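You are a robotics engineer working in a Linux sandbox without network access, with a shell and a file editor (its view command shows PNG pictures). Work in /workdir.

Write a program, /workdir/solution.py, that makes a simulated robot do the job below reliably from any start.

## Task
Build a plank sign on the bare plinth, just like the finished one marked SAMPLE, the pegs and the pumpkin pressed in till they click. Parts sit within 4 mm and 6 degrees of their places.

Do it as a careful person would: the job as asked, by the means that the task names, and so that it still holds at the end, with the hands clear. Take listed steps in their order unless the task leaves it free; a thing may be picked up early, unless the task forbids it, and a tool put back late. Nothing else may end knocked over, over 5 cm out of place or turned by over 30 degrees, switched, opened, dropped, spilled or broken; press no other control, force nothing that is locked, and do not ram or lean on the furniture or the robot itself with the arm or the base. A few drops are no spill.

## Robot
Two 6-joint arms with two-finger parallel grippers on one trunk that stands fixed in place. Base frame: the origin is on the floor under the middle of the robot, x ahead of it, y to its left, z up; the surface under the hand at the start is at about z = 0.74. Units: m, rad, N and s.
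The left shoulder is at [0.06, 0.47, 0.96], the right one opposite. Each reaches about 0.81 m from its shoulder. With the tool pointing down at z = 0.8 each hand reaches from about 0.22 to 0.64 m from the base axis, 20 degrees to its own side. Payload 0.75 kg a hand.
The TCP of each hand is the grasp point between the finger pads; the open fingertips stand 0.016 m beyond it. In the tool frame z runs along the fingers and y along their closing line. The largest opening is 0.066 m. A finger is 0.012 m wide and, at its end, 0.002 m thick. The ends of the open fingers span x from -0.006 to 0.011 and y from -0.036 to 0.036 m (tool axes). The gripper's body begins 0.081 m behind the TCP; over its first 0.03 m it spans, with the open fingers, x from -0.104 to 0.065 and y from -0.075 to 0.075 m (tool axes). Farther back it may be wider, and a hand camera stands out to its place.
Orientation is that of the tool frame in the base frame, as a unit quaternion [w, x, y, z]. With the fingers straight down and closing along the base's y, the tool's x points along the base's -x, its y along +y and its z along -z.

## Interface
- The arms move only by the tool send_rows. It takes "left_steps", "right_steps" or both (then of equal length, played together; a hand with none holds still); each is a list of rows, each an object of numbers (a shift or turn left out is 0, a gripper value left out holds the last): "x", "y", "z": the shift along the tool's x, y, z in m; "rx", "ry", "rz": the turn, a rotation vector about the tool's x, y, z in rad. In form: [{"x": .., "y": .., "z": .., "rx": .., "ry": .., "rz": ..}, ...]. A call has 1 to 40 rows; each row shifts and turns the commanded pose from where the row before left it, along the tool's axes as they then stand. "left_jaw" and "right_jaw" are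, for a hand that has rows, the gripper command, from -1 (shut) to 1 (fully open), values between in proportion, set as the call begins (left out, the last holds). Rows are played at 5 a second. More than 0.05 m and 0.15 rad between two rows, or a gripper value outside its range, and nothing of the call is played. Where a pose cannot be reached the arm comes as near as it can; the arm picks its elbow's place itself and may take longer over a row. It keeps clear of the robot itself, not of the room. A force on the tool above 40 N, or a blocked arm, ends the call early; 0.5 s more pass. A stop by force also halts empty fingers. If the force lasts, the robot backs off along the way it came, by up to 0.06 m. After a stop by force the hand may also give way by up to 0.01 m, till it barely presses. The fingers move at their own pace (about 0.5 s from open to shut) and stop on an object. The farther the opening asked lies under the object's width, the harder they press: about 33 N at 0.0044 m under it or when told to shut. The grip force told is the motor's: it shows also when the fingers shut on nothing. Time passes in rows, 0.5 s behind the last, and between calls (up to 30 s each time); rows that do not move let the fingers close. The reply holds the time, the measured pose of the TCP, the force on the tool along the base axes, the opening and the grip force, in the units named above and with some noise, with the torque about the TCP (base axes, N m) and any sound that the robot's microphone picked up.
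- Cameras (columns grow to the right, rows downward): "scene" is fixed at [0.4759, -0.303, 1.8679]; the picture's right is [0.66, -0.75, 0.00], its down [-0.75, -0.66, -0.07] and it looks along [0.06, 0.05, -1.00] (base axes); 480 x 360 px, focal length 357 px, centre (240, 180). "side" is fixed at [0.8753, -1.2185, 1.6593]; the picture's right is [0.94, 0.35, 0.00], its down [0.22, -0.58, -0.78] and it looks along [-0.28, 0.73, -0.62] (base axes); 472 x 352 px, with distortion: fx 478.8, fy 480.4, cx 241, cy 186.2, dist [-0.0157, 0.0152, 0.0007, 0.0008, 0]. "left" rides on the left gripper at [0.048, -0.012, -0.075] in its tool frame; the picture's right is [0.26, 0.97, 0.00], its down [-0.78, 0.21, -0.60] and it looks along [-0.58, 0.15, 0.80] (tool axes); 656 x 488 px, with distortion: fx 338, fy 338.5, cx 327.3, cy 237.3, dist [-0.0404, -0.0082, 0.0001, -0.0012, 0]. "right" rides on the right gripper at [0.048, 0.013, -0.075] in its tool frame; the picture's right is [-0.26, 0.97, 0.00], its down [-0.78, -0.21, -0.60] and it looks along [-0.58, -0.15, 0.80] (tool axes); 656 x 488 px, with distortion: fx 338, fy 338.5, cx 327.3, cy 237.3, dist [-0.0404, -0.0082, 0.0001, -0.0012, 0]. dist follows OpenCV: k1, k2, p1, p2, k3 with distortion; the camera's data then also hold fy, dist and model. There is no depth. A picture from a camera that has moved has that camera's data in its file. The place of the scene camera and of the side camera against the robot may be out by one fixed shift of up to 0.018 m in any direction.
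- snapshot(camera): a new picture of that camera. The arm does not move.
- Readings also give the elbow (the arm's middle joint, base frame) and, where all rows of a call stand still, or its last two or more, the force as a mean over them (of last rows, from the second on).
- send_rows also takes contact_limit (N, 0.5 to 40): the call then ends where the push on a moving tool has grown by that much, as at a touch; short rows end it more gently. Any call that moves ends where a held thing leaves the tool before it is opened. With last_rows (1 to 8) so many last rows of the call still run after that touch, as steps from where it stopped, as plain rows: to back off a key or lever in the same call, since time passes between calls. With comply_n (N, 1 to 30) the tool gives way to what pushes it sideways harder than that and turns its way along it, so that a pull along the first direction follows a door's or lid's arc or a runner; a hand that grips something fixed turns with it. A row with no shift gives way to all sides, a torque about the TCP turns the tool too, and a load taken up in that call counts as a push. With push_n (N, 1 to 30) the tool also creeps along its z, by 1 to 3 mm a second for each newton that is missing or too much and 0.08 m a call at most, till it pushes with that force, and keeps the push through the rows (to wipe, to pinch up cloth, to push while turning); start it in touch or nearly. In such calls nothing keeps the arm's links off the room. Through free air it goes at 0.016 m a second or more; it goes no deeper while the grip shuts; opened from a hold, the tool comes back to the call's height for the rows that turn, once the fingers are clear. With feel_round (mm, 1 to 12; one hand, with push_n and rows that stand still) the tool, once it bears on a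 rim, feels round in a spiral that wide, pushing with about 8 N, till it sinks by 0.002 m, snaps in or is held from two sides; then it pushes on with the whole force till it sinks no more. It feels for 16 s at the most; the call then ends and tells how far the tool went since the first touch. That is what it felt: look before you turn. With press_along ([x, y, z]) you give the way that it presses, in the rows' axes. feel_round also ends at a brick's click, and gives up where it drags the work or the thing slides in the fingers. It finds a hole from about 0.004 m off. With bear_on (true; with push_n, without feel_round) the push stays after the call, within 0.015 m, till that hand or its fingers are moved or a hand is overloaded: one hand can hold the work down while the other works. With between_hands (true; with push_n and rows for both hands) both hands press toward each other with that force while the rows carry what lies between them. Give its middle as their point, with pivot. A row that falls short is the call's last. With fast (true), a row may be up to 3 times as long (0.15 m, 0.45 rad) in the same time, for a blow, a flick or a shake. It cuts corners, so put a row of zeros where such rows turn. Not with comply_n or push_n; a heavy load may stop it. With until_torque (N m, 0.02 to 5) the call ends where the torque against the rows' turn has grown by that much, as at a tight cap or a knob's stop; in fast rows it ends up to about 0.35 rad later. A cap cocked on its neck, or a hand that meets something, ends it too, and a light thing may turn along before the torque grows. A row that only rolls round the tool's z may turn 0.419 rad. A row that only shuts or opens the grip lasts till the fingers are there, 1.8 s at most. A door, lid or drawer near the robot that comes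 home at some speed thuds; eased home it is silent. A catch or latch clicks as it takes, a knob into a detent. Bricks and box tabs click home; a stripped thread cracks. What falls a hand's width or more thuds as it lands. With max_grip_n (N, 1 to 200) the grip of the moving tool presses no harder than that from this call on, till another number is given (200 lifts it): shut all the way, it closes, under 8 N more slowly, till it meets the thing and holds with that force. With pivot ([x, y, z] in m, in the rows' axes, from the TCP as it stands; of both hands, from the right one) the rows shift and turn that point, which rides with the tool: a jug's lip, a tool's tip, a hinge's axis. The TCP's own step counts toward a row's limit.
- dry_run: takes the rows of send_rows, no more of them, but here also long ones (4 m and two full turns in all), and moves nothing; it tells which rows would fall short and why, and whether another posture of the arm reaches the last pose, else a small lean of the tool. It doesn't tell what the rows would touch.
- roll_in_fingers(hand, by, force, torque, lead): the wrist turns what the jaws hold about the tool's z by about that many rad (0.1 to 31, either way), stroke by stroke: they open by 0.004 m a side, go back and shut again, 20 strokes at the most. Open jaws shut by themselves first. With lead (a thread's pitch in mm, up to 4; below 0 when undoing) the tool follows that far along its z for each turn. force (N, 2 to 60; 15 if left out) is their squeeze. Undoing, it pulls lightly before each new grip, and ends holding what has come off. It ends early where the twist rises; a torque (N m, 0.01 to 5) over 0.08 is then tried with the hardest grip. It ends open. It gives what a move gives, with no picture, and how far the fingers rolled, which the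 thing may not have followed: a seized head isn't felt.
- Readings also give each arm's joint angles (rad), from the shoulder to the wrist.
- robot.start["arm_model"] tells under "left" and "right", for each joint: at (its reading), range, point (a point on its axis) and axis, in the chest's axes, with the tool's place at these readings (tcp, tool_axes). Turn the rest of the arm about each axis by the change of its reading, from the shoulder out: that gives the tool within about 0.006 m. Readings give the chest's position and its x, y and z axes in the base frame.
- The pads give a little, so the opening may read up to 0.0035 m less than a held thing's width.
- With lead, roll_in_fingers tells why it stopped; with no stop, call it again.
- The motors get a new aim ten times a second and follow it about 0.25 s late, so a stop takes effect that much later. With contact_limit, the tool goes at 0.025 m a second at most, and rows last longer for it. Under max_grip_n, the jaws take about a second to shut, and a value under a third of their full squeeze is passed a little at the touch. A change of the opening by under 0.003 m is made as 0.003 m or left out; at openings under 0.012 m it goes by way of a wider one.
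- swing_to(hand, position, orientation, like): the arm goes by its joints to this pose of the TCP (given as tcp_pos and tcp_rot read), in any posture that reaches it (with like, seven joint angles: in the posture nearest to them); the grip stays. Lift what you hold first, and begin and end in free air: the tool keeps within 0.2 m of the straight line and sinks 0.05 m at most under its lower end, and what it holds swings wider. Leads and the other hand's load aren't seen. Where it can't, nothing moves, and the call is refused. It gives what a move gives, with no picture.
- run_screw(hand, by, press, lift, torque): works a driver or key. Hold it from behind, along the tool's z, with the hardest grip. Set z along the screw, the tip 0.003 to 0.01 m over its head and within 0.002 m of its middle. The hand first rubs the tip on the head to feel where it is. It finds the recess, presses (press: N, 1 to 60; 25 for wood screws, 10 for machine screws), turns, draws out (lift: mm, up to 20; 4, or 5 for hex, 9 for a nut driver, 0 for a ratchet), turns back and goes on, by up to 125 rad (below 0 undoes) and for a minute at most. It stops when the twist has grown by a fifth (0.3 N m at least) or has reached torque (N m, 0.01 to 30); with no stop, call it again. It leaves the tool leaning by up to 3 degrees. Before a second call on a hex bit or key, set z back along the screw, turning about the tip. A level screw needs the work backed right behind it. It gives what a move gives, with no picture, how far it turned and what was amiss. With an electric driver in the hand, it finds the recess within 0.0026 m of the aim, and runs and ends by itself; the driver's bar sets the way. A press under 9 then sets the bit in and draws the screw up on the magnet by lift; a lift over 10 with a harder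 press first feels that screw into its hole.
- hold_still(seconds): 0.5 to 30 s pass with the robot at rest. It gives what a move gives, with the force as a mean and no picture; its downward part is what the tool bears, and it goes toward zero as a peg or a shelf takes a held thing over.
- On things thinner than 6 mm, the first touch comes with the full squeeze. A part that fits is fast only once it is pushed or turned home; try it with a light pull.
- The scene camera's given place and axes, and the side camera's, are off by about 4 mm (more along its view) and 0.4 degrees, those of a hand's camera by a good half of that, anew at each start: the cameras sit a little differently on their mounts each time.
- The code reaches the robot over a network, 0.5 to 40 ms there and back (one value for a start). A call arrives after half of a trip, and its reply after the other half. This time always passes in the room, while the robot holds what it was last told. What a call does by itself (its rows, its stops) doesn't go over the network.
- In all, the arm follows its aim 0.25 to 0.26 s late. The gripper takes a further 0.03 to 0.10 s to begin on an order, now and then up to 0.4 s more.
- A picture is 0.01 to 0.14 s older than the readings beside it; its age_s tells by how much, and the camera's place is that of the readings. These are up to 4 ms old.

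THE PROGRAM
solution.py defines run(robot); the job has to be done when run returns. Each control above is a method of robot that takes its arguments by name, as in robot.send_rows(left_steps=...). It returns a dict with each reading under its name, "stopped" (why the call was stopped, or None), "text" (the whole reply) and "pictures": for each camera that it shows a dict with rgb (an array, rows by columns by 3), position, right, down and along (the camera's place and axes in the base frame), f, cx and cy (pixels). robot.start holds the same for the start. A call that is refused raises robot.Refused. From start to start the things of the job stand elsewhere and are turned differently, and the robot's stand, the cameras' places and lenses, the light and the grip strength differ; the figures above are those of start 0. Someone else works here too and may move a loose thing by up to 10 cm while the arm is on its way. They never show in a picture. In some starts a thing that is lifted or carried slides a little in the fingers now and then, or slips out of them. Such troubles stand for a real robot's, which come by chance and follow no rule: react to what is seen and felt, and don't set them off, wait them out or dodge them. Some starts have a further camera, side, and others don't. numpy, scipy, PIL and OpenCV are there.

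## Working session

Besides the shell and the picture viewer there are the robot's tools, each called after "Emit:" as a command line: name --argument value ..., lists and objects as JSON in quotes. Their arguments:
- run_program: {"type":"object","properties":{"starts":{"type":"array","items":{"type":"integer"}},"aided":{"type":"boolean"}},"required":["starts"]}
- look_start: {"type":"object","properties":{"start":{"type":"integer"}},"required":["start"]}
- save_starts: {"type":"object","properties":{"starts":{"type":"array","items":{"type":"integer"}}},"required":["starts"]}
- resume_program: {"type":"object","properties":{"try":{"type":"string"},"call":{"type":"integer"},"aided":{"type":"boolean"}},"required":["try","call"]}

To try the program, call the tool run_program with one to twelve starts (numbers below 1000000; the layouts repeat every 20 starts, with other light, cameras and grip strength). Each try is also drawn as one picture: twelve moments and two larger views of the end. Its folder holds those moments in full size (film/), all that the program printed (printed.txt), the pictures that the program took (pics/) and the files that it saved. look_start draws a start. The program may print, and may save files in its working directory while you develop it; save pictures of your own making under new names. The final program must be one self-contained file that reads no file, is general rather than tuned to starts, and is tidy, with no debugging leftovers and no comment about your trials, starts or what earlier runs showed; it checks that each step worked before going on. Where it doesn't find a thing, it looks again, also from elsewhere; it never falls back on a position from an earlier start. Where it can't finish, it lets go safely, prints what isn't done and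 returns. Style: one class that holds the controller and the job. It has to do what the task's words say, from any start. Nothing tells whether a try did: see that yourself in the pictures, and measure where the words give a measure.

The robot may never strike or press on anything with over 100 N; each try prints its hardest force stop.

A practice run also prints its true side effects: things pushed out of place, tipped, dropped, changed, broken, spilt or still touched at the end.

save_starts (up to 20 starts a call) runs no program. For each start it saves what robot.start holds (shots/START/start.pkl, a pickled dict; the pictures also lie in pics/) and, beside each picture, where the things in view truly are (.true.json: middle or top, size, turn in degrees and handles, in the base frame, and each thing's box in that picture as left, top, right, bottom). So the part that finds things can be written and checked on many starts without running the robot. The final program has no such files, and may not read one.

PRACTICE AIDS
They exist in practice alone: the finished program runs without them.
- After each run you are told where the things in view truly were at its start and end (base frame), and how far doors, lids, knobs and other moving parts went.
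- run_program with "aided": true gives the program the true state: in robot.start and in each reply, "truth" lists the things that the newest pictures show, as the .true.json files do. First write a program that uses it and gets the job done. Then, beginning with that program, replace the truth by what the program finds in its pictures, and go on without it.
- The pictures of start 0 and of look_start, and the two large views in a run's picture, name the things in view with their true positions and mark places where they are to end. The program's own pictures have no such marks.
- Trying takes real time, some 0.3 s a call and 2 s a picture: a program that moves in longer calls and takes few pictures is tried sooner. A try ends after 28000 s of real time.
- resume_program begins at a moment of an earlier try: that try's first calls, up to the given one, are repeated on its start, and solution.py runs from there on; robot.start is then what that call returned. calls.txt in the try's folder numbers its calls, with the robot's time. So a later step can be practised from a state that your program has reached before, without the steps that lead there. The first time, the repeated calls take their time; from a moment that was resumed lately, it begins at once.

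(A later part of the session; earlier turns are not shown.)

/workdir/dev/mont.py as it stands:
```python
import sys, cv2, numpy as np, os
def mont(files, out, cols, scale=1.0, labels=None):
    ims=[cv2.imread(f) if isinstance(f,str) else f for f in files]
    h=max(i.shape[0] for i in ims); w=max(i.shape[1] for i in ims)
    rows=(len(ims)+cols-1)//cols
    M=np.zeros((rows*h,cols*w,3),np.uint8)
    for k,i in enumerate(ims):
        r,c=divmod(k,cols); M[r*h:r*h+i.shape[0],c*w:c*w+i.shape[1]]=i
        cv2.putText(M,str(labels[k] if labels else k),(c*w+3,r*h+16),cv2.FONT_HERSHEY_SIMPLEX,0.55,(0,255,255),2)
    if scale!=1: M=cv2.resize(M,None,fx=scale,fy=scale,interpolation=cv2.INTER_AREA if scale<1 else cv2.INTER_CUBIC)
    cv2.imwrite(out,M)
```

```bash
cd /workdir; cat src/j_job.py; cat src/i_handling.py
```

```text
    # ------------------------------------------------------------ the job

    def attempt(self, step, *things):
        """Tries a step; whether it worked."""
        try:
            step(*things)
        except (Trouble, ValueError, self.robot.Refused) as trouble:
            self.trouble = trouble
            return False
        return True

    def persist(self, step, *things):
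        """Tries a step till it works, recovering in between."""
        for _ in range(7):
            if self.attempt(step, *things):
                return
            trouble = self.trouble
            for hand in HANDS:
                self.attempt(self.recover, hand)
            if isinstance(trouble, Blocked):
                break
        raise trouble

    def recover(self, hand):
        """Makes sure of an arm's aim, draws its load out of the work and lays down what has slipped."""
        arm = self.arms[hand]
        if not arm.anchored:
            self.anchor(hand)
        if arm.held and arm.width <= EMPTY:
            self.attempt(self.lose, arm.held)
        if arm.held:
            slipped, below = not self.grips(hand, arm.hold), arm.free_at - self.tool(hand)[2, 3]
            arm.hold = Record(**{**vars(arm.hold), "width": arm.width + 0.002})
            if below > 0:
                self.steer(hand, [shift(0, 0, below + 0.005) @ self.tool(hand)], 0.003)
            if slipped:
                self.lay_down(arm.held)
        elif self.reading[hand + "_gripper_force"] > 10:
            self.jaws(hand, min(OPENING, arm.width + SPARE))

    def draw_near(self):
        """Clears a way and pulls the plinth to where both hands can work on it."""
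        self.empty_hands()
        for _ in range(5):
            self.need(self.plinth, self.post_rack, self.plank_rack, self.rail)
            self.attempt(self.need, self.pumpkin, *self.pegs)
            way = self.plinth_way()
            if len(way) == 1:
                return
            states = np.array([(*T[:2, 3], yaw_of(T)) for T in way])
            for thing in sorted(self.loose(), key=lambda thing: not thing.form.pieces):
                if self.clearance(self.placed([thing]), PLINTH, np.eye(4), states).min() < 0.015:
                    self.park(thing, way)
            self.drag(way)

    def empty_hands(self, but=None):
        for arm in self.arms.values():
            if arm.held and arm.held is not but:
                self.lay_down(arm.held)

    def fetch(self, thing):
        """Takes up a part so that it can go into the sign, by way of a better place if need be."""
        for moves in range(3):
            self.need(self.plinth, thing.parent, thing)
            if thing.form is PLAIN_POST:
                self.find_groove(thing)
            plan = self.plan(thing, self.task(thing))
            if plan and (plan.cost < 4 + 2 * moves or thing.form is POST or moves == 2):
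                return self.pick(plan)
            try:
                self.park(thing, [self.where(self.plinth)], min(BLOCKED, plan.cost + 1) if plan else BLOCKED)
            except Blocked:
                if plan is None and thing.tries < 2:
                    self.lose(thing)
                if plan is None:
                    raise
                return self.pick(self.plan(thing, self.task(thing)) or plan)
        raise Blocked(f"no hand can set the {thing.name} in")

    def mount(self, thing):
        """Fetches a part, sets it into the sign and checks it."""
        thing.tries += 1
        self.empty_hands(but=thing if thing.tries % (6 if thing.name == "post" else 3) else None)
        if thing.parent not in HANDS:
            self.need(self.plinth, thing.parent, thing)
            if thing.parent is self.plinth and self.finish(thing):
                return
            self.fetch(thing)
        self.need(self.plinth)
        hand, goal = thing.parent, self.hover(thing, self.task(thing))
        if goal is None:
            self.empty_hands()
            raise Trouble(f"the {thing.name} can't be set in the way it is held")
        if thing.form.pieces:
            return self.seat_knob(thing, goal)
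        {"post": self.seat_post, "plank": self.seat_plank, "rail": self.seat_rail}[thing.name](thing, goal)
        self.study(self.snap(OTHER[hand]))
        if not thing.fits and not self.confirm(thing, OTHER[hand]):
            self.lose(thing)
        if not self.in_place(thing):
            raise Trouble(f"the {thing.name} is not in its place")
        thing.seated = True

    def finish(self, thing):
        """Whether a part that already stands in the sign is home, or can be pressed home."""
        if not thing.form.pieces and not self.confirm(thing):
            self.lose(thing)
        thing.seated = self.thumb(thing) if thing.form.pieces else self.in_place(thing)
        if thing.form is PEG and not thing.seated:
            self.confirm(thing)
            if self.miss(thing, self.task(thing).goals[0])[2] < 0.013:
                raise Trouble("the peg sticks in its post")
        return thing.seated

    def in_place(self, thing):
        """Whether a part is measured to sit well within what the task allows."""
        T, middle = self.where(thing), move(inv(self.where(thing)), self.middle(thing))
        return any(np.linalg.norm(move(T, middle) - move(goal, middle)) < 0.0035 and
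                   np.linalg.norm(untwist(inv(goal) @ T)[3:]) < 0.09 for goal in self.task(thing).goals)

    def order_posts(self):
        """Gives each post the socket that suits it; the posts, the one that goes farther first."""
        def cost(posts):
            self.posts = posts
            plans = [self.plan(post, self.task(post)) for post in posts]
            return sum(plan.cost if plan else HOPELESS for plan in plans)

        self.posts = min(self.posts[:], self.posts[::-1], key=cost)
        shoulder = self.arms[self.nearer_hand(self.middle(self.post_rack))].shoulder
        return sorted(self.posts, key=lambda post: -np.linalg.norm((self.task(post).goals[0] - shoulder)[:3, 3]))

    def build(self):
        self.survey()
        self.attempt(self.persist, self.draw_rack)
        self.attempt(self.persist, self.draw_near)
        self.attempt(self.persist, self.draw_rack)
        self.need(self.plinth)
        pumpkin = [self.pumpkin]
        for thing in pumpkin + self.order_posts() + pumpkin + self.planks + [self.rail] + self.pegs + pumpkin:
            if not thing.seated and not self.attempt(self.persist, self.mount, thing):
                if not thing.form.pieces:
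                    raise self.trouble

    def run(self):
        """Does the job, leaves the hands clear and tells what isn't done."""
        self.attempt(self.build)
        trouble = self.trouble
        self.attempt(self.persist, self.empty_hands)
        for hand, arm in self.arms.items():
            if arm.held:
                self.attempt(self.set_down, arm.held)
            self.attempt(self.persist, self.rest, hand)
        undone = [part.name for part in self.parts() if not part.seated]
        print(f"Not set in: {', '.join(undone)} ({trouble})." if undone else "The sign is built.")

    # ------------------------------------------------------------ taking and leaving

    def close_in(self, plan):
        """Looks at a thing from just before the grasp, then brings the open fingers round it."""
        thing, hand, hold = plan.thing, plan.hand, plan.hold
        expected = self.where(thing) @ plan.way
        self.make_way(hand, self.solve(hand, [expected] + [T @ hold.T for T in plan.poses]))
        self.look_from(hand, self.solve(hand, expected @ hold.back), hold.gape)
        if not thing.fits and not self.confirm(thing, hand):
            self.lose(thing)
        T = self.where(thing) @ plan.way
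        shifted = np.linalg.norm(untwist(inv(expected) @ T) * (1, 1, 1, 0.05, 0.05, 0.05))
        if shifted > 0.012 or self.solve(hand, T)[1] > HIGHEST[1]:
            raise Trouble(f"the {thing.name} has shifted")
        self.jaws(hand, hold.gape)
        self.travel(hand, self.solve(hand, T @ hold.back))
        self.settle(hand, between(T, T @ hold.back, 0.45), hold.pinch, 0.003, tries=3)
        self.settle(hand, T, hold.pinch, 0.002, tries=3, weights=1)
        return T

    def take_hold(self, plan):
        """Closes in on a thing and shuts the fingers on it."""
        thing, hand, hold = plan.thing, plan.hand, plan.hold
        T = self.close_in(plan)
        if thing.form is PLANK:
            self.tip_plank(thing, hand, hold)
        elif thing.form is PLINTH:
            self.steer(hand, [T], tremble=8, push=(-3 * Z, hold.pinch))
        self.jaws(hand, 0)
        if not self.grips(hand, hold):
            self.let_go(hand, hold)
            thing.misses += 1
            if thing.misses % 2 == 0:
                thing.home = None
                self.lose(thing)
            self.doubt(thing, TUMBLE if thing.form.pieces else NUDGE / 3, shift(self.where(thing)[:3, 3]))
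            raise Trouble(f"the grasp missed the {thing.name}")

    def tip_plank(self, plank, hand, hold):
        """Moves the open fingers to where a standing plank will lean when they shut, so that they don't jerk it."""
        T, pinch = self.where(plank), move(hold.T, hold.pinch)
        _, across, up = (inv(T) @ self.tool(hand))[:3, 1]
        lean = turn(np.arctan(up / across) * X, 0.003 * Z)
        step = move(T @ lean, pinch) - move(T, pinch)
        if np.linalg.norm(step) > 0.002:
            self.steer(hand, [shift(step) @ self.tool(hand)], 0.003, tremble=8)
            plank.value = plank.value @ lean

    def grips(self, hand, hold):
        width = self.arms[hand].width
        return width > EMPTY and abs(width - hold.width + 0.002) < 0.003 + 0.13 * hold.width

    def grab(self, plan):
        """Takes hold of a thing, which from then on rides with the hand."""
        thing, hand, hold, arm = plan.thing, plan.hand, plan.hold, self.arms[plan.hand]
        if thing.form.pieces:
            self.rename(thing, plan.way @ inv(hold.T))
            plan.way = hold.T
        self.take_hold(plan)
        inside = inv(self.tool(hand)) @ self.where(thing)
        pinch = move(inside @ hold.T, hold.pinch)
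        inside = shift(0, -pinch[1], 0) @ turn(swing((inside @ hold.T)[:3, 1], Y), pinch) @ inside
        self.put(thing, self.tool(hand) @ inside, SLIP + thing.form.roll, hand, self.tool(hand) @ shift(pinch))
        arm.held, arm.hold, thing.seated = thing, hold, False

    def pick(self, plan):
        """Takes up a thing; what lies partly under the robot's platform is first drawn out."""
        thing, lift = plan.thing, self.lift_of(plan.thing)
        self.grab(plan)
        out = max(0, OVERHANG + 0.003 - move(self.where(thing), thing.form.cloud)[:, 0].min())
        steps = [(0, 0, 0.006), (out, 0, 0.006)] * int(out > 0) + [(out, 0, lift)]
        self.steer(plan.hand, [shift(step) @ self.tool(plan.hand) for step in steps], 0.008)

    def let_go(self, hand, hold):
        """Opens the fingers and backs off."""
        self.jaws(hand, hold.gape)
        self.steer(hand, [self.tool(hand) @ hold.back], 0.01)

    def release(self, thing, T, spread, parent=None):
        """Lets go of a thing, which is expected to come to rest at T."""
        hand, arm = thing.parent, self.arms[thing.parent]
        self.put(thing, T, spread, parent)
        arm.held = None
        self.let_go(hand, arm.hold)

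    def posture_for(self, thing, T):
        return self.solve(thing.parent, T @ inv(thing.value))

    def guide(self, thing, poses, step=0.004, force=0, point=(0, 0, 0), tremble=8):
        """Moves a held thing through poses, perhaps pushing down with one of its points."""
        push = (-force * Z, move(thing.value, point)) if force else None
        self.steer(thing.parent, [T @ inv(thing.value) for T in poses], step, tremble, push)

    def align(self, thing, T, point=(0, 0, 0), **how):
        return self.settle(thing.parent, T @ inv(thing.value), move(thing.value, point), **how)

    def miss(self, thing, T, point=(0, 0, 0)):
        """How far a point of a thing is from where it would be at pose T."""
        return move(self.where(thing), point) - move(T, point)

    def held_goal(self, thing, task):
        """The easiest goal at which the hand has room with a thing as it sits in the fingers, or None."""
        hold = Record(**{**vars(self.arms[thing.parent].hold), "T": inv(thing.value)})
        planes = self.obstacles(but=[thing])
        short = Record(**{**vars(task), "sink": task.sink + 0.005 * bool(thing.form.pieces)})
        goals = (self.choose_goal(thing.parent, thing, hold, each, planes, spare=spare)[1]
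                 for each, spare in ((task, 0), (task, -0.003), (short, -0.003)))
        return next((goal for goal in goals if goal is not None), None)

    def hover(self, thing, task):
        """Carries a held thing to over the easiest goal, and down to it; that goal, or None."""
        hand, goal = thing.parent, self.held_goal(thing, task)
        if goal is not None:
            planes, T = self.obstacles(but=[thing]), shift(0, 0, task.rise) @ goal
            highs = [self.posture_for(thing, shift(0, 0, more) @ T) for more in (0.035, 0.02, 0.01, 0)]
            self.travel(hand, next((q for q in highs if strain(q) < 4 and self.room(hand, q, planes) > 0), highs[-1]))
            self.guide(thing, [T], 0.01, tremble=4)
            self.arms[hand].free_at = self.tool(hand)[2, 3] - 0.005
        return goal

    def lowest(self, thing, goal, height):
        """The pose nearest to a goal to which the hand has room to lower a part from a height."""
        hand = thing.parent
        planes, width = self.obstacles(but=[thing], arm=OTHER[hand]), self.arms[hand].hold.gape
        for lower in np.r_[np.arange(height, 0.002, -0.003), 0]:
            if self.room(hand, self.posture_for(thing, shift(0, 0, lower) @ goal), planes, width) < 0:
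                break
            height = lower
        return shift(0, 0, height) @ goal

    def rake(self, thing):
        """Rolls a far peg or pumpkin closer with the fingers laid on it, and finds it again."""
        for _ in range(4):
            plan = self.plan_rake(thing)
            if plan is None:
                return
            hand, hold, start = plan.hand, plan.hold, self.close_in(plan)
            self.steer(hand, [shift(0, 0, -0.002) @ start], tremble=8, push=(-2 * Z, hold.pinch))
            self.steer(hand, [self.where(thing) @ hold.T], 0.004, 0, (-2 * Z, hold.pinch))
            self.steer(hand, [self.tool(hand) @ hold.back], 0.008)
            thing.known, thing.home = False, None
            self.need(thing)

    def park(self, thing, way, limit=None):
        """Moves a part off the plinth's way, or to where it can go on from at less than a cost."""
        if thing.form.pieces:
            self.rake(thing)
        task, holds = self.parking(thing, way, self.attitude(thing) if thing.name == "post" else None), None
        if thing.form.pieces:
            self.rename(thing, turn(np.arctan2(*self.where(thing)[2, 1::-1]) * Z))
            holds, task.sink = rough_grasps(thing.form, self.where(thing)), 0.003
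        task.extra[task.extra > (limit or HOPELESS)] = np.inf
        for _ in range(8):
            plan = self.plan(thing, task, holds)
            if plan is None:
                break
            if limit is None or self.plan(thing, self.task(thing), start=plan.poses[0]):
                self.pick(plan)
                return self.lay_down(thing, task)
            task.extra[np.abs(task.goals - plan.poses[0])[:, :3].max((1, 2)) < 0.05] = np.inf
            task.extra[np.linalg.norm((task.goals - plan.poses[0])[:, :3, 3], axis=1) < 0.07] += 0.5
        raise Blocked(f"the {thing.name} can't be moved to a better place")

    def lay_down(self, thing, task=None):
        """Lays a held part on the table, as a task has it or else in any way that the grasp allows."""
        def tasks():
            if task:
                yield task
            for rest in thing.form.rests[:1] + [self.attitude(thing)]:
                yield self.parking(thing, [self.where(self.plinth)], rest, sink=0.015)

        goal = next((goal for goal in (self.hover(thing, each) for each in tasks()) if goal is not None), None)
        if goal is None:
            raise Trouble(f"there is no place to lay the {thing.name} down")
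        low = self.lowest(thing, goal, 0.015)
        self.align(thing, shift(0, 0, 0.008) @ low, within=0.003, tries=2)
        self.guide(thing, [low], force=1, tremble=0)
        self.release(thing, goal, TUMBLE if thing.form.pieces else NUDGE / 3)

    def set_down(self, thing):
        """Lowers a held part straight down as far as there is room, and lets go."""
        hand, T = thing.parent, self.where(thing)
        planes, load = self.obstacles(but=[thing], arm=OTHER[hand]), (thing.form, thing.value)
        for _ in range(80):
            if self.room(hand, self.posture_for(thing, shift(0, 0, -0.005) @ T), planes, load=load) > 0:
                T = shift(0, 0, -0.005) @ T
        self.attempt(self.guide, thing, [T], 0.01)
        self.release(thing, T, TUMBLE)

    def drag(self, way):
        """Pulls the plinth by a socket's wall along as much of its way as one grasp allows."""
        plan = self.plan_drag(way)
        if plan is None:
            raise Trouble("no hand can pull the plinth")
        hand = plan.hand
        self.plinth.tries += 1
        self.take_hold(plan)
        inside = inv(self.tool(hand)) @ self.where(self.plinth)
        self.steer(hand, [T @ inv(inside) for T in plan.poses], 0.01, push=(-2 * Z, plan.hold.pinch))
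        self.plinth.tries = 0
        T = self.tool(hand) @ inside
        self.put(self.plinth, flat(*T[:2, 3], yaw_of(T)), (0.006, 0.006, 0.0002, 0.001, 0.001, 0.06))
        self.let_go(hand, plan.hold)
        if not self.confirm(self.plinth, hand):
            self.lose(self.plinth)

    def draw_rack(self):
        """Pulls the plank rack a little closer, once, if a plank in it is hard to reach."""
        self.need(self.plank_rack)
        plan = not self.rack_drawn and self.plan_rack()
        if plan:
            step = shift((plan.poses[0] - self.where(plan.thing))[:3, 3])
            self.take_hold(plan)
            self.rack_drawn = True
            self.steer(plan.hand, [step @ self.tool(plan.hand)], 0.004, push=(-4 * Z, plan.hold.pinch))
            self.put(self.plank_rack, step @ self.where(self.plank_rack), (0.006, 0.006, 0.0002, 0.001, 0.001, 0.05))
            self.let_go(plan.hand, plan.hold)
            if not self.confirm(self.plank_rack, plan.hand):
                self.lose(self.plank_rack)

    # ------------------------------------------------------------ setting parts in

    def watch(self, thing, partners, points, goal, within):
        """Measures points of a held part against the things they go into, with the other hand's camera."""
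        hand, view, seen = thing.parent, None, [False] * (1 + len(partners))
        self.doubt(thing, SLIP, self.tool(hand))
        start = self.where(thing)
        avoid = [self.posture_for(thing, T) for T in (start, between(start, goal, 0.5), goal)]

        def drift():
            return np.vstack([self.drift(thing, partner, point)[:2] for partner, point in zip(partners, points)])

        for _ in range(3):
            view = self.look(OTHER[hand], [thing] + partners, move(start, np.mean(points, 0)), (0.17, 0.23, 0.3, 0.4),
                             avoid=avoid, unlike=view, drift=drift()) or view
            seen = [before or view and other.fits for before, other in zip(seen, [thing] + partners)]
            if all(seen) and self.scatter(drift()) < within:
                break
        for other, fitted in zip(partners, seen[1:]):
            if not fitted and not self.confirm(other, OTHER[hand]) and other.fits is False:
                self.lose(other)
        if not seen[0]:
            raise Trouble(f"the {thing.name} can't be made out in the hand")

    def glance(self, thing, base):
        """Measures a held part anew, with the other hand's camera as it stands."""
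        self.doubt(thing, (SLIP + thing.form.roll) / 5, self.tool(thing.parent))
        for other in [base] + [self.rail] * 2 * (thing.form is PEG):
            self.doubt(other, NUDGE / 20, self.where(other))
        self.study(self.snap(OTHER[thing.parent]))

    def line_up(self, thing, T, within):
        """Brings a long part to a pose, again if it is seen to have slid in the fingers."""
        for _ in range(3):
            self.align(thing, T, within=within, lever=0.08)
            before = self.where(thing)
            self.glance(thing, self.plinth)
            if thing.fits is False:
                break
            if np.linalg.norm(untwist(inv(before) @ self.where(thing)) * (1, 1, 1, 0.02, 0.1, 0.1)) < 0.0015:
                return
        raise Trouble(f"the {thing.name} doesn't keep still in the hand")

    def tap(self, thing, top, point, tight):
        """Comes down with a point of a held part on where its hole should be, and follows it as it sinks."""
        def sunk():
            return -self.miss(thing, top, point)[2]

        if thing.form.pieces:
            self.guide(thing, [shift(0, 0, 0.005) @ top, shift(0, 0, -0.006) @ top], 0.002, tremble=0)
            for force in (3, 6, 9):
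                if sunk() > 0.0075 or force > 3 and sunk() < 0.001 and not tight:
                    break
                self.guide(thing, [shift(0, 0, -sunk() - 0.003) @ top], 0.002, force, point)
        else:
            self.guide(thing, [shift(0, 0, 0.005) @ top, top], 0.002, tremble=0)
            self.guide(thing, [top], 0.002, 3.5, point, tremble=0)
            if 0.0015 < sunk() < 0.004:
                self.guide(thing, [shift(0, 0, -0.002) @ self.where(thing)], 0.002, 3.5, point, tremble=4)

    def tap_in(self, thing, base, goal, point, depth, enough):
        """Taps a point of a part on its hole till it sinks deep enough, each time nearer to where the hole is seen.

        If that doesn't find the hole, the taps spread round it, with a look from other sides now and then.
        Returns the goal where it went in.
        """
        aim, place = np.zeros(3), inv(self.where(base)) @ goal
        self.align(thing, shift(0, 0, depth + 0.008) @ goal, point, within=0.0015, tries=2)
        for count in range(14):
            if count % 5 == 4:
                self.guide(thing, [shift(aim + (depth + 0.005) * Z) @ goal], 0.002, tremble=0)
                self.watch(thing, [base], [point], goal, 0)
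                goal = self.where(base) @ place
            self.tap(thing, shift(aim + depth * Z) @ goal, point, tight=base.form is POST)
            self.glance(thing, base)
            goal = self.where(base) @ place
            miss = self.miss(thing, goal, point)
            if miss[2] < depth - enough:
                return shift(miss * (0.7, 0.7, 0)) @ goal
            spread = 0.0009 * np.sqrt(max(0, count - 1)) * np.array([np.cos(2.4 * count), np.sin(2.4 * count), 0])
            aim = np.clip(aim - 0.4 * (miss - spread) * (1, 1, 0), -0.005, 0.005)
        raise Trouble(f"the {thing.name} doesn't find its hole")

    def seat_post(self, post, goal):
        place = inv(self.where(self.plinth)) @ goal
        self.watch(post, [self.plinth], [-TENON * Z], goal, 0.0006)
        goal = self.tap_in(post, self.plinth, self.where(self.plinth) @ place, -TENON * Z, TENON, 0.004)
        self.guide(post, [goal], 0.004, 2, -TENON * Z, tremble=4)
        self.guide(post, [goal], tremble=0)
        self.glance(post, self.plinth)
        if self.miss(post, goal)[2] > 0.009:
            raise Trouble("the post hasn't sunk into its socket")
        self.release(post, self.where(self.plinth) @ place, (0.0004, 0.0004, 0.002, 0.01, 0.01, 0.02), self.plinth)

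    def bridge(self, goal, x):
        """A goal moved to lie centred between two points, one at x in each post's top."""
        ends = [move(self.where(post), (x, 0, POST_TOP)) for post in self.posts]
        along = (ends[1] - ends[0]) * (1, 1, 0)
        aside = (np.mean(ends, 0) - goal[:3, 3]) * (1, 1, 0)
        return shift(aside) @ turn(swing(goal[:3, 0], along * np.sign(along @ goal[:3, 0])), goal[:3, 3]) @ goal

    def seat_plank(self, plank, goal):
        """Dips one end into its groove, then the other, and lowers the plank as far as the hand can go.

        An end that lands on a post's top turns the plank in the fingers, which only a picture tells.
        """
        place = inv(self.where(self.plinth)) @ goal
        depth, corners = PLINTH_TOP + POST_TOP - place[2, 3], [-PLANK_HALF * X, PLANK_HALF * X]
        low = shift(0, 0, max(0, depth - 0.12)) @ goal
        self.watch(plank, self.posts, corners, low, 0.0012)
        goal = self.bridge(self.where(self.plinth) @ place, 0)

        def dipped(end, inset, height):
            return goal @ shift(-end * inset, 0, depth + height) @ turn(0.07 * end * Y, end * PLANK_HALF * X)

        end = min((-1, 1), key=lambda end: strain(self.posture_for(plank, dipped(end, 0, 0.004))))
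        self.line_up(plank, dipped(end, 0.0035, 0.006), 0.0015)
        self.guide(plank, [dipped(end, 0.0035, -0.008), dipped(end, -0.002, -0.008),
                           goal @ shift(0.002 * end, 0, depth - 0.012), goal @ shift(0, 0, depth - 0.025)], 0.003)
        self.glance(plank, self.plinth)
        if not plank.fits:
            self.watch(plank, self.posts, corners, low, 0.002)
        if self.miss(plank, goal, corners)[:, 2].max() > depth - 0.013:
            raise Trouble("the plank missed a groove")
        self.guide(plank, [self.lowest(plank, goal, depth - 0.025)], 0.008)
        plank.form = PLANK
        self.release(plank, goal, (0.001, 0.0005, 0.001, 0.01, 0.005, 0.004), self.plinth)

    def seat_rail(self, rail, goal):
        place = inv(self.where(self.plinth)) @ goal
        self.watch(rail, self.posts, [move(inv(goal), self.middle(post)) * X for post in self.posts], goal, 0.0009)
        goal = self.bridge(self.where(self.plinth) @ place, POST_HOLE)
        self.line_up(rail, shift(0, 0, 0.006) @ goal, 0.001)
        self.guide(rail, [goal], 0.002, tremble=0)
        self.guide(rail, [goal], 0.002, 1, tremble=0)
        self.release(rail, goal, (0.0015, 0.0015, 0.0005, 0.005, 0.003, 0.015), self.plinth)

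    def seat_knob(self, thing, goal):
        """Leads a peg's or the pumpkin's tip into each hole on its way, and presses it home.

        Once it stands in the first hole it is let go there in any case: wedged in a post, a peg would draw that out.
        """
        shaft, tip = thing.form.depth, thing.form.tip * Z
        holes = [(self.plinth, (*PUMPKIN_AT, PLINTH_TOP), shaft, 0.007)]
        if thing.form is PEG:
            post = min(self.posts, key=lambda post: np.linalg.norm(self.middle(post) - goal[:3, 3]))
            end = np.sign(move(inv(self.where(self.rail)), goal[:3, 3])[0])
            holes = [(self.rail, (end * PEG_X, 0, 0), shaft, 0.007),
                     (post, (POST_HOLE, 0, POST_TOP), shaft - 2 * RAIL_HALF, 0.002)]
        self.watch(thing, [hole[0] for hole in holes], [tip] * len(holes), goal, 0.0007)
        if self.held_goal(thing, Record(**{**vars(self.task(thing)), "goals": goal[None]})) is None:
            raise Trouble(f"the fingers have no room with the {thing.name} as it is held")
        self.sounds.clear()
        for base, hole, depth, enough in holes:
            goal = shift((move(self.where(base), hole) - goal[:3, 3]) * (1, 1, 0)) @ goal
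            try:
                goal = self.tap_in(thing, base, goal, tip, depth, enough)
            except Trouble:
                if base.form is not POST:
                    raise
                break
        else:
            for force in (4, 8, 12, 15):
                height = self.miss(thing, goal)[2]
                if not self.clicked() and height > -0.0005:
                    self.guide(thing, [shift(0, 0, max(0, height - 0.004)) @ goal], 0.003, force)
        height = self.miss(thing, goal)[2]
        self.guide(thing, [shift(0, 0, height) @ goal], 0.003, 3, tremble=0)
        self.release(thing, goal if self.clicked() else shift(0, 0, max(height, 0.002)) @ goal, PLAY / 2, self.plinth)
        thing.seated = self.clicked()
        if not thing.seated:
            raise Trouble(f"the {thing.name} doesn't click")

    def clicked(self):
        return [sound for sound in self.sounds if sound in ("snap", "pop")][-1:] == ["snap"]

    def thumb(self, thing):
        """Presses with the fingertips on a peg or the pumpkin that stands in its hole; whether it clicked."""
        goals = self.where(thing) @ [turn(roll * Z) for roll in degrees(180, 15)]
        plan = self.plan(thing, Record(goals=goals, rise=0, sink=-0.003, extra=0.0), thumbs(thing.form))
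        if plan is None:
            return False
        hand, tip, T = plan.hand, plan.hold.pinch, self.close_in(plan)
        seat = self.task(thing).goals[0, 2, 3]
        self.sounds.clear()
        for force in (3, 6, 9, 12, 15, 18, 21, 24):
            self.steer(hand, [T], 0.003, 8, (-force * Z, tip))
            T = shift(0, 0, (move(self.tool(hand), tip) - move(T, tip))[2]) @ T
            if self.clicked() or move(T, tip)[2] < seat + thing.form.half_height - 0.004:
                break
        self.steer(hand, [T], 0.003, 0, (-2 * Z, tip))
        self.steer(hand, [T @ plan.hold.back], 0.01)
        height = seat if self.clicked() else max(seat, move(T, tip)[2] - thing.form.half_height - 0.002)
        self.put(thing, shift(0, 0, height - self.where(thing)[2, 3]) @ self.where(thing), PLAY / 2, self.plinth)
        return self.clicked()
```

```bash
cd /workdir; cat src/h_planning.py; ls runs/078_start289 | head -30; cat dev/m.py
```

```text
    # ------------------------------------------------------------ planning

    def task(self, thing, site=None):
        """The poses in the sign that a part may take, with the plinth where it is or at a site.

        The part begins to go in from `rise` over its goal, and is let go `sink` over it at most.
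        """
        site, rise, sink = self.where(self.plinth) if site is None else site, 0.012, 0
        if thing.name == "post":
            places, rise = [SOCKETS[[post is thing for post in self.posts].index(True)]], rise + TENON
        elif thing.name == "plank":
            level = [plank is thing for plank in self.planks].index(True)
            places, depth = [plank_place(level)], POST_TOP - level * PLANK_HIGH
            rise, sink = depth + 0.016, max(0, depth - 0.05)
        elif thing.form is RAIL:
            places = [shift(0, SOCKET_Y, RAIL_Z) @ turn(np.pi * axis) for axis in (0 * X, X, Y, Z)]
        else:
            holes = [(x, SOCKET_Y, RAIL_Z + RAIL_HALF) for x in (-PEG_X, PEG_X)]
            holes = holes if thing.form is PEG else [(*PUMPKIN_AT, PLINTH_TOP)]
            places = [shift(hole - (thing.form.tip + thing.form.depth) * Z) @ turn(roll * Z)
                      for hole in holes for roll in degrees(180, 15)[1:]]
            rise = rise + thing.form.depth + 0.02 * (thing.form is PUMPKIN)
            sink = -0.001 - 0.002 * (thing.form is PUMPKIN)
        taken = [(inv(self.where(self.plinth)) @ self.where(other))[:3, 3]
                 for other in self.things if other.seated and other.form is thing.form and other is not thing]
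        places = [T for T in places if all(np.linalg.norm(T[:3, 3] - at) > 0.02 for at in taken)]
        return Record(goals=site @ np.array(places), rise=rise, sink=sink, extra=0.0)

    def effort(self, hand, hold, poses, rise, sink=0):
        """How awkward it is to reach tool poses, to back off from them and to rise above them."""
        at, backed, above = (strain(self.solve(hand, T)) for T in (
            shift(0, 0, sink) @ poses, shift(0, 0, sink) @ poses @ hold.back, shift(0, 0, rise) @ poses))
        return at + above / 2 + backed / 4

    def fits_in(self, hand, hold, T, rise, planes, own, spare=0.0):
        """Whether the hand has room to take or leave a thing at tool pose T, and to lift it."""
        everything = np.vstack([planes, own])
        checks = ((T, hold.gape, everything), (T @ hold.back, hold.gape, everything), (T, hold.width - 0.003, planes),
                  (shift(0, 0, rise / 2) @ T, hold.width, planes), (shift(0, 0, rise) @ T, hold.width, planes))
        return all(self.room(hand, self.solve(hand, U), near, opening, finger_planes=planes) > spare
                   for U, opening, near in checks)

    def lift_of(self, thing):
        if thing.name == "plank" and thing.parent is self.plinth:
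            return TABLE + RAIL_Z + 0.01 - self.where(thing)[2, 3]
        return 0.055 if thing.form.pieces else 0.04

    def plan(self, thing, task, holds=None, start=None):
        """The best hand and grasp for moving a thing to one of a task's goals, or None."""
        start = self.where(thing) if start is None else start
        planes, lift = self.obstacles(but=[thing]), self.lift_of(thing)
        whim = 0.4 * max(0, thing.tries - 1)
        options = [(hold.costs + self.effort(hand, hold, start @ hold.ways, lift) + self.rng.uniform(0, whim),
                    hand, hold) for hand, hold in itertools.product(HANDS, holds or thing.form.grasps)]
        best, own = Record(cost=HOPELESS), planes_of([(thing.form, start)])
        for takes, hand, hold in sorted(options, key=lambda option: option[0].min()):
            if takes.min() + np.min(task.extra) > best.cost - 0.1:
                break
            gives = self.giving(hand, hold, task)
            take = next((k for k in np.argsort(takes)[:12] if takes[k] + gives.min() < best.cost - 0.1
                         and self.fits_in(hand, hold, start @ hold.ways[k], lift, planes, own)), None)
            if take is not None:
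                cost, goal = self.choose_goal(hand, thing, hold, task, planes, best.cost - takes[take])
                if goal is not None:
                    best = Record(cost=cost + takes[take], thing=thing, hand=hand, hold=hold, way=hold.ways[take],
                                  task=task, poses=[goal, shift(0, 0, task.rise) @ goal])
        return best if best.cost < HOPELESS else None

    def giving(self, hand, hold, task):
        return task.extra + self.effort(hand, hold, task.goals @ hold.T, task.rise, task.sink)

    def choose_goal(self, hand, thing, hold, task, planes, limit=HOPELESS, spare=0.0):
        """The cost and the pose of the easiest goal at which a hand with this grasp has room.

        A round part may turn in the fingers, so the palm should have room to spare;
        a plank should not be left to slide far down its grooves.
        """
        costs, best = self.giving(hand, hold, task), (np.inf, None)
        for k in np.argsort(costs)[:25]:
            T, cost = shift(0, 0, task.sink) @ task.goals[k], costs[k]
            if cost < limit and thing.form.pieces:
                cost += 2 * np.exp(-max(0, gap(PALM, T @ hold.T, planes)) / 0.012)
            elif cost < limit and task.sink > FAR_SLIDE:
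                cost += 0.5 * (gap(PALM, shift(0, 0, FAR_SLIDE) @ task.goals[k] @ hold.T, planes) < 0.007)
            if cost < limit and self.fits_in(hand, hold, T @ hold.T, task.rise - task.sink, planes,
                                             planes_of([(thing.form, T)]), spare):
                best, limit = (cost, task.goals[k]), cost - 0.1
        return best

    @staticmethod
    def clearance(placed, form, rest, states, table=1):
        """How far a thing that rests at each (x, y, yaw) is, seen from above, from all that is placed."""
        def cell(points):
            return (points[..., :2] - MAP_CORNER) / CELL

        free = np.ones(MAP_SIZE, np.uint8) * table
        for other, T in placed:
            cv2.fillConvexPoly(free, cv2.convexHull(np.int32(cell(move(T, other.cloud)) + 0.5)), 0)
        distance = np.minimum(cv2.distanceTransform(free, cv2.DIST_L2, 5), 100) * np.float32(CELL)
        points = move(rest, form.cloud)[:, :2]
        points = points[np.unique(np.round(points / 0.02), axis=0, return_index=True)[1]]
        corners = move(rest, np.vstack([body.points for body in form.solids]))[:, :2]
        points = np.vstack([points, corners[ConvexHull(corners).vertices]]) @ (1, 1j)
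        at = np.exp(1j * states[:, 2:]) * points + states[:, :1] + 1j * states[:, 1:2]
        return sample(distance, cell(np.stack([at.real, at.imag], -1))).min(1)

    def fixed(self):
        return self.placed([self.post_rack, self.plank_rack, self.sample]) + [(PLATFORM, np.eye(4))]

    def loose(self):
        return [thing for thing in self.present() if not thing.seated and thing.parent is None
                and not among(thing, (self.post_rack, self.plank_rack, self.sample, self.plinth))]

    def ease(self, things, places, sites):
        """What it takes, obstacles apart, to bring each of some like parts to each place at each site."""
        chance = np.full((len(things), len(places), len(sites)), 1e-30)
        starts = np.array([self.where(thing) for thing in things])[:, None]
        for hand, hold in itertools.product(HANDS, things[0].form.grasps):
            takes = (hold.costs + self.effort(hand, hold, starts @ hold.ways, 0.04)).min(1)
            if takes.min() < 4:
                gives = 1.7 * strain(self.solve(hand, sites @ (np.array(places) @ hold.T)[:, None]))
                chance += np.exp(-(takes[:, None, None] + gives) / 0.3)
        return -0.3 * np.log(chance)

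    def site_costs(self, states):
        """How ill each (x, y, yaw) of the plinth suits the building."""
        sites = np.array([flat(*state) for state in states])
        posts = self.ease(self.posts, [shift(0, 0, 0.03) @ T for T in SOCKETS], sites)
        planks = self.ease(self.planks, [shift(0, SOCKET_Y, RAIL_Z + 0.012)], sites)
        beside = self.clearance(self.placed(self.planks + self.posts), BOARD, np.eye(4), states)
        posts = np.minimum(posts[0, 0] + posts[1, 1], posts[0, 1] + posts[1, 0])
        tools = sites @ np.array([pointing((*PUMPKIN_AT, 0.043), heading, 0.8) for heading in (1.2, 1.6, 2.0)])[:, None]
        front = np.min([strain(self.solve(hand, tools)) for hand in HANDS], 0)
        front += np.exp((0.24 - tools[..., 0, 3] + 0.13 * tools[..., 0, 2]) / 0.02)
        far = np.max([np.linalg.norm(states[:, :2] - arm.shoulder[:2, 3], axis=1) for arm in self.arms.values()], 0)
        return 0.4 * (posts + np.minimum(planks, 3.5).sum((0, 1)) / 2 + np.minimum(front.min(0), 3) / 1.5
                      + np.exp((0.085 - beside) / 0.02) + np.exp((far - 0.74) / 0.04))

    def plinth_way(self):
        """Poses that lead the plinth over the table to a good site, clear of racks and the sample."""
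        T = self.where(self.plinth)
        axes = [now + step * np.arange(np.ceil((low - now) / step), np.floor((high - now) / step) + 1)
                for now, step, low, high in ((T[0, 3], 0.015, 0.23, 0.8), (T[1, 3], 0.015, -0.42, 0.42))]
        axes.append(yaw_of(T) + np.radians(7.5) * np.arange(-16, 17))
        grid = np.stack(np.meshgrid(*axes, indexing="ij"), -1)
        states = grid.reshape(-1, 3)
        first = np.linalg.norm(states - (*T[:2, 3], yaw_of(T)), axis=1).argmin()
        hard = self.clearance(self.fixed(), PLINTH, np.eye(4), states)
        toll = 1 + 6 * np.exp(-hard / 0.012) + np.where(hard < min(0.009, hard[first] - 0.002), 1e3, 0)
        for thing in self.loose():
            toll += 0.6 * (self.clearance(self.placed([thing]), PLINTH, np.eye(4), states) < 0.02)
        index, moves, size = np.arange(len(states)).reshape(grid.shape[:3]), [], grid.shape[:3]
        for step in list(itertools.product((-1, 0, 1), repeat=3))[14:]:
            a, b = (index[tuple(slice(max(0, way * k), n + min(0, way * k)) for k, n in zip(step, size))].ravel()
                    for way in (1, -1))
            moves.append((a, b, np.linalg.norm(np.multiply(step, (0.015, 0.015, 0.022))) * (toll[a] + toll[b]) / 2))
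        a, b, length = map(np.concatenate, zip(*moves))
        cost, before = dijkstra(csr_matrix((length, (a, b)), (len(states),) * 2), False, first, True)
        ends = np.flatnonzero((cost < 5) & (states[:, 0] < 0.52) & (np.abs(states[:, 1]) < 0.25)
                              & (index.ravel() % 2 == 0))
        ends = np.r_[first, ends]
        cost = cost[ends] + self.site_costs(states[ends]) + 0.3 * np.exp(-hard[ends] / 0.012) + 0.25 * (ends != first)
        way = [ends[cost.argmin()]]
        while way[-1] != first:
            way.append(before[way[-1]])
        way = states[way[::-1]]
        way[1:-1] = (way[:-2] + way[1:-1] + way[2:]) / 3
        return [flat(*state) for state in way]

    def plan_drag(self, way):
        """The hand and grasp that take the plinth farthest along its way, or None."""
        options, planes = [], self.obstacles(but=[self.plinth])
        for hand, hold in itertools.product(HANDS, PLINTH.grasps):
            whim = self.plinth.tries * (8 * (1 + hold.T[2, 2]) + self.rng.uniform())
            for T, cost in zip(hold.ways, hold.costs):
                efforts = self.effort(hand, hold, np.array(way) @ T, 0.0)
                count = np.argmin(np.r_[efforts < 4, False])
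                if count > 1:
                    options.append((cost + whim + efforts[:count].max() / 2, count, hand, hold, T))

        def worth(option):
            return option[0] + 3 * (1 - option[1] / len(way)) + (option[1] < len(way))

        best = None
        for cost, count, hand, hold, T in sorted(options, key=worth)[:60]:
            if best and worth((cost, count)) >= worth(best):
                break
            if self.fits_in(hand, hold, way[0] @ T, 0.0, planes, planes_of([(PLINTH, way[0])])):
                clear = [self.room(hand, self.solve(hand, U @ T), planes, hold.gape) > 0.003 for U in way[:count]]
                option = cost, np.argmin(clear + [False]), hand, hold, T
                if option[1] > 1 and (best is None or worth(option) < worth(best)):
                    best = option
        return best and Record(thing=self.plinth, poses=way[1:best[1]], hand=best[2], hold=best[3], way=best[4])

    def plan_rack(self):
        """A short pull on the plank rack, by one of its planks, if that brings a far plank within reach; or None."""
        rack, *racked = self.family(self.plank_rack)
        T = self.where(rack)
        steps = np.array([0 * X] + [far * turn(way * Z)[:3, 0]
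                                    for way in degrees(180, 15) for far in (0.025, RACK_PULL)])
        starts = np.array([[shift(step) @ self.where(plank) for plank in racked] for step in steps])[:, :, None]
        costs = np.min([(hold.costs + self.effort(hand, hold, starts @ hold.ways, 0.04)).min(2)
                        for hand, hold in itertools.product(HANDS, PLANK.grasps)], 0).max(1)
        others = self.placed(self.present(but=[rack] + racked)) + [(PLATFORM, np.eye(4))]
        room = self.clearance(others, PLANK_RACK, np.eye(4), (*T[:2, 3], yaw_of(T)) + steps)
        best = np.where(room > min(0.01, room[0] - 0.002), costs, np.inf).argmin()
        if costs[0] < FAR_PLANK or costs[best] > costs[0] - 0.4:
            return None
        plank = max(racked, key=lambda plank: self.middle(plank) @ steps[best])
        return self.plan(plank, Record(goals=shift(steps[best]) @ self.where(plank)[None], rise=0, sink=0, extra=0.0))

    def plan_rake(self, thing):
        """A stroke that rolls a peg or the pumpkin closer, if it is too far for a fair grasp and has room; or None."""
        T, others = self.where(thing), planes_of(self.placed(self.present(but=[thing])))
        out = (T - self.arms[self.nearer_hand(T[:3, 3])].shoulder)[:3, 3] * (1, 1, 0)
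        if np.linalg.norm(out) < FAR_KNOB or gap(thing.form, shift(-0.045 * unit(out)) @ T, others) < 0.005:
            return None
        task = Record(goals=T[None], rise=0, sink=0.005, extra=0.0)
        direct = self.plan(thing, task, rough_grasps(thing.form, T))
        return None if direct and direct.cost < 6 else self.plan(thing, task, rakes(thing.form, T, unit(out)))

    def onward(self, thing, places, site):
        """What it would take to set a part in from each of some like places, with the plinth at a site."""
        costs, task, options = np.full(len(places), BLOCKED), self.task(thing, site), []
        planes = self.obstacles(but=self.loose() + [thing, self.plinth])
        for hand, hold in itertools.product(HANDS, thing.form.grasps):
            ways = [T for T in [hold.T, turn(np.pi * Z) @ hold.T][:1 + bool(thing.form.pieces)]
                    if (places[0] @ T)[2, 2] < -0.6]
            give = self.giving(hand, hold, task).min() if ways else np.inf
            if give < 4:
                takes = hold.costs.min() + np.min([self.effort(hand, hold, places @ T, self.lift_of(thing))
                                                   for T in ways], 0)
                options.append((give, takes, hand, hold))
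        for give, takes, hand, hold in sorted(options, key=lambda option: option[0] + option[1].min()):
            if (give + takes < np.minimum(costs, costs.min() + 2) - 0.3).any():
                costs = np.minimum(costs, takes + self.choose_goal(hand, thing, hold, task, planes, 4)[0])
        return costs

    def attitude(self, thing):
        """How a part would rest on the table if it kept its present tilt."""
        return grounded(thing.form, pose(self.where(thing)[:3, :3]))

    def parking(self, thing, way, rest=None, sink=0):
        """The task of laying a part at a free place, off the plinth's way, from where it can go into the sign."""
        rest = thing.form.rests[0] if rest is None else rest
        states = np.array(list(itertools.product(np.arange(0.24, 0.66, 0.03), np.arange(-0.66, 0.67, 0.03),
                                                 degrees(180, 30)[1:])))
        others = self.placed([other for other in self.loose() if other is not thing]) + [(PLINTH, T) for T in way]
        room = self.clearance(self.fixed() + others, thing.form, rest, states, self.table)
        tall = self.clearance([(BOARD, way[-1])] + self.placed([post for post in self.posts if not post.seated]),
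                              thing.form, rest, states)
        keep = np.argsort(-np.minimum(room / 0.022, tall / 0.06))[:max(100, np.sum((room > 0.022) & (tall > 0.06)))]
        places = np.array([flat(*state) @ rest for state in states[keep]])
        extra = self.onward(thing, places, way[-1]) + 2 * np.exp(-room[keep] / 0.025) + 4 * np.exp(-tall[keep] / 0.05)
        extra += np.linalg.norm(places[:, :2, 3] - self.where(thing)[:2, 3], axis=1)
        twins = [np.eye(4)] + [turn(np.pi * X)] * (thing.form is RAIL)
        return Record(goals=np.vstack([places @ twin for twin in twins]), rise=0.04, sink=sink,
                      extra=np.tile(extra, len(twins)))
calls.txt
ck_044_drag.pkl
ck_044_draw_near.pkl
ck_063_draw_near.pkl
ck_071_draw_near.pkl
ck_079_draw_near.pkl
ck_087_draw_near.pkl
ck_095_draw_near.pkl
ck_103_draw_near.pkl
ck_119_end.pkl
film
film.png
log.txt
pics
printed.txt
solution.py
v005_left.jpg
v005_right.jpg
v007_left.jpg
v009_left.jpg
v011_left.jpg
v013_left.jpg
v015_left.jpg
v017_left.jpg
v020_right.jpg
v023_right.jpg
v025_right.jpg
v027_right.jpg
v029_right.jpg
v031_right.jpg
import sys,glob
from mont import mont
run=glob.glob(f'/workdir/runs/{sys.argv[1]}*')[0]; cols=int(sys.argv[2]); sc=float(sys.argv[3])
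fs=[]
for a in sys.argv[4:]:
    if '-' in a:
        lo,hi=map(int,a.split('-')); fs+=[f for f in sorted(glob.glob(run+'/v*.jpg')) if lo<=int(f.split('/')[-1][1:].split('_')[0])<=hi]
    else: fs+=sorted(glob.glob(run+'/v%03d*.jpg'%int(a)))
mont(fs,'/workdir/dev/a.png',cols,sc,[f.split('/')[-1][:-4] for f in fs])
```

```bash
cd /workdir/dev; python m.py 078_start289 3 0.8 31 35 48 61 63 69; cat ../runs/078_start289/calls.txt | sed -n 40,66p | cut -c1-200; tail -30 ../runs/078_start289/printed.txt | cut -c1-250
```

```text
40 139.1 s send_rows
41 139.1 s snapshot
42 148.1 s send_rows
43 149.4 s send_rows
44 149.4 s snapshot
45 155.8 s send_rows
46 165.8 s send_rows
47 170.1 s send_rows
48 170.1 s snapshot
49 171.2 s send_rows
50 172.3 s send_rows
51 175.0 s send_rows
52 177.7 s send_rows
53 180.4 s send_rows
54 181.5 s send_rows
55 190.1 s send_rows
56 194.2 s send_rows
57 195.3 s send_rows
58 197.4 s send_rows
59 200.4 s send_rows
60 201.7 s send_rows
61 201.8 s snapshot
62 208.1 s send_rows
63 208.2 s snapshot
64 214.2 s send_rows
65 214.2 s snapshot
66 222.7 s send_rows
<run_path>.Trouble: the plinth is not where it should be
['63:the plinth is not where it should be', '71:the plinth is not where it should be', '79:the plinth is not where it should be', '87:the plinth is not where it should be', '95:the plinth is not where it should be', '103:the plinth is not where it sh
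calls 119 sim 415 real 458 cpu 69
```

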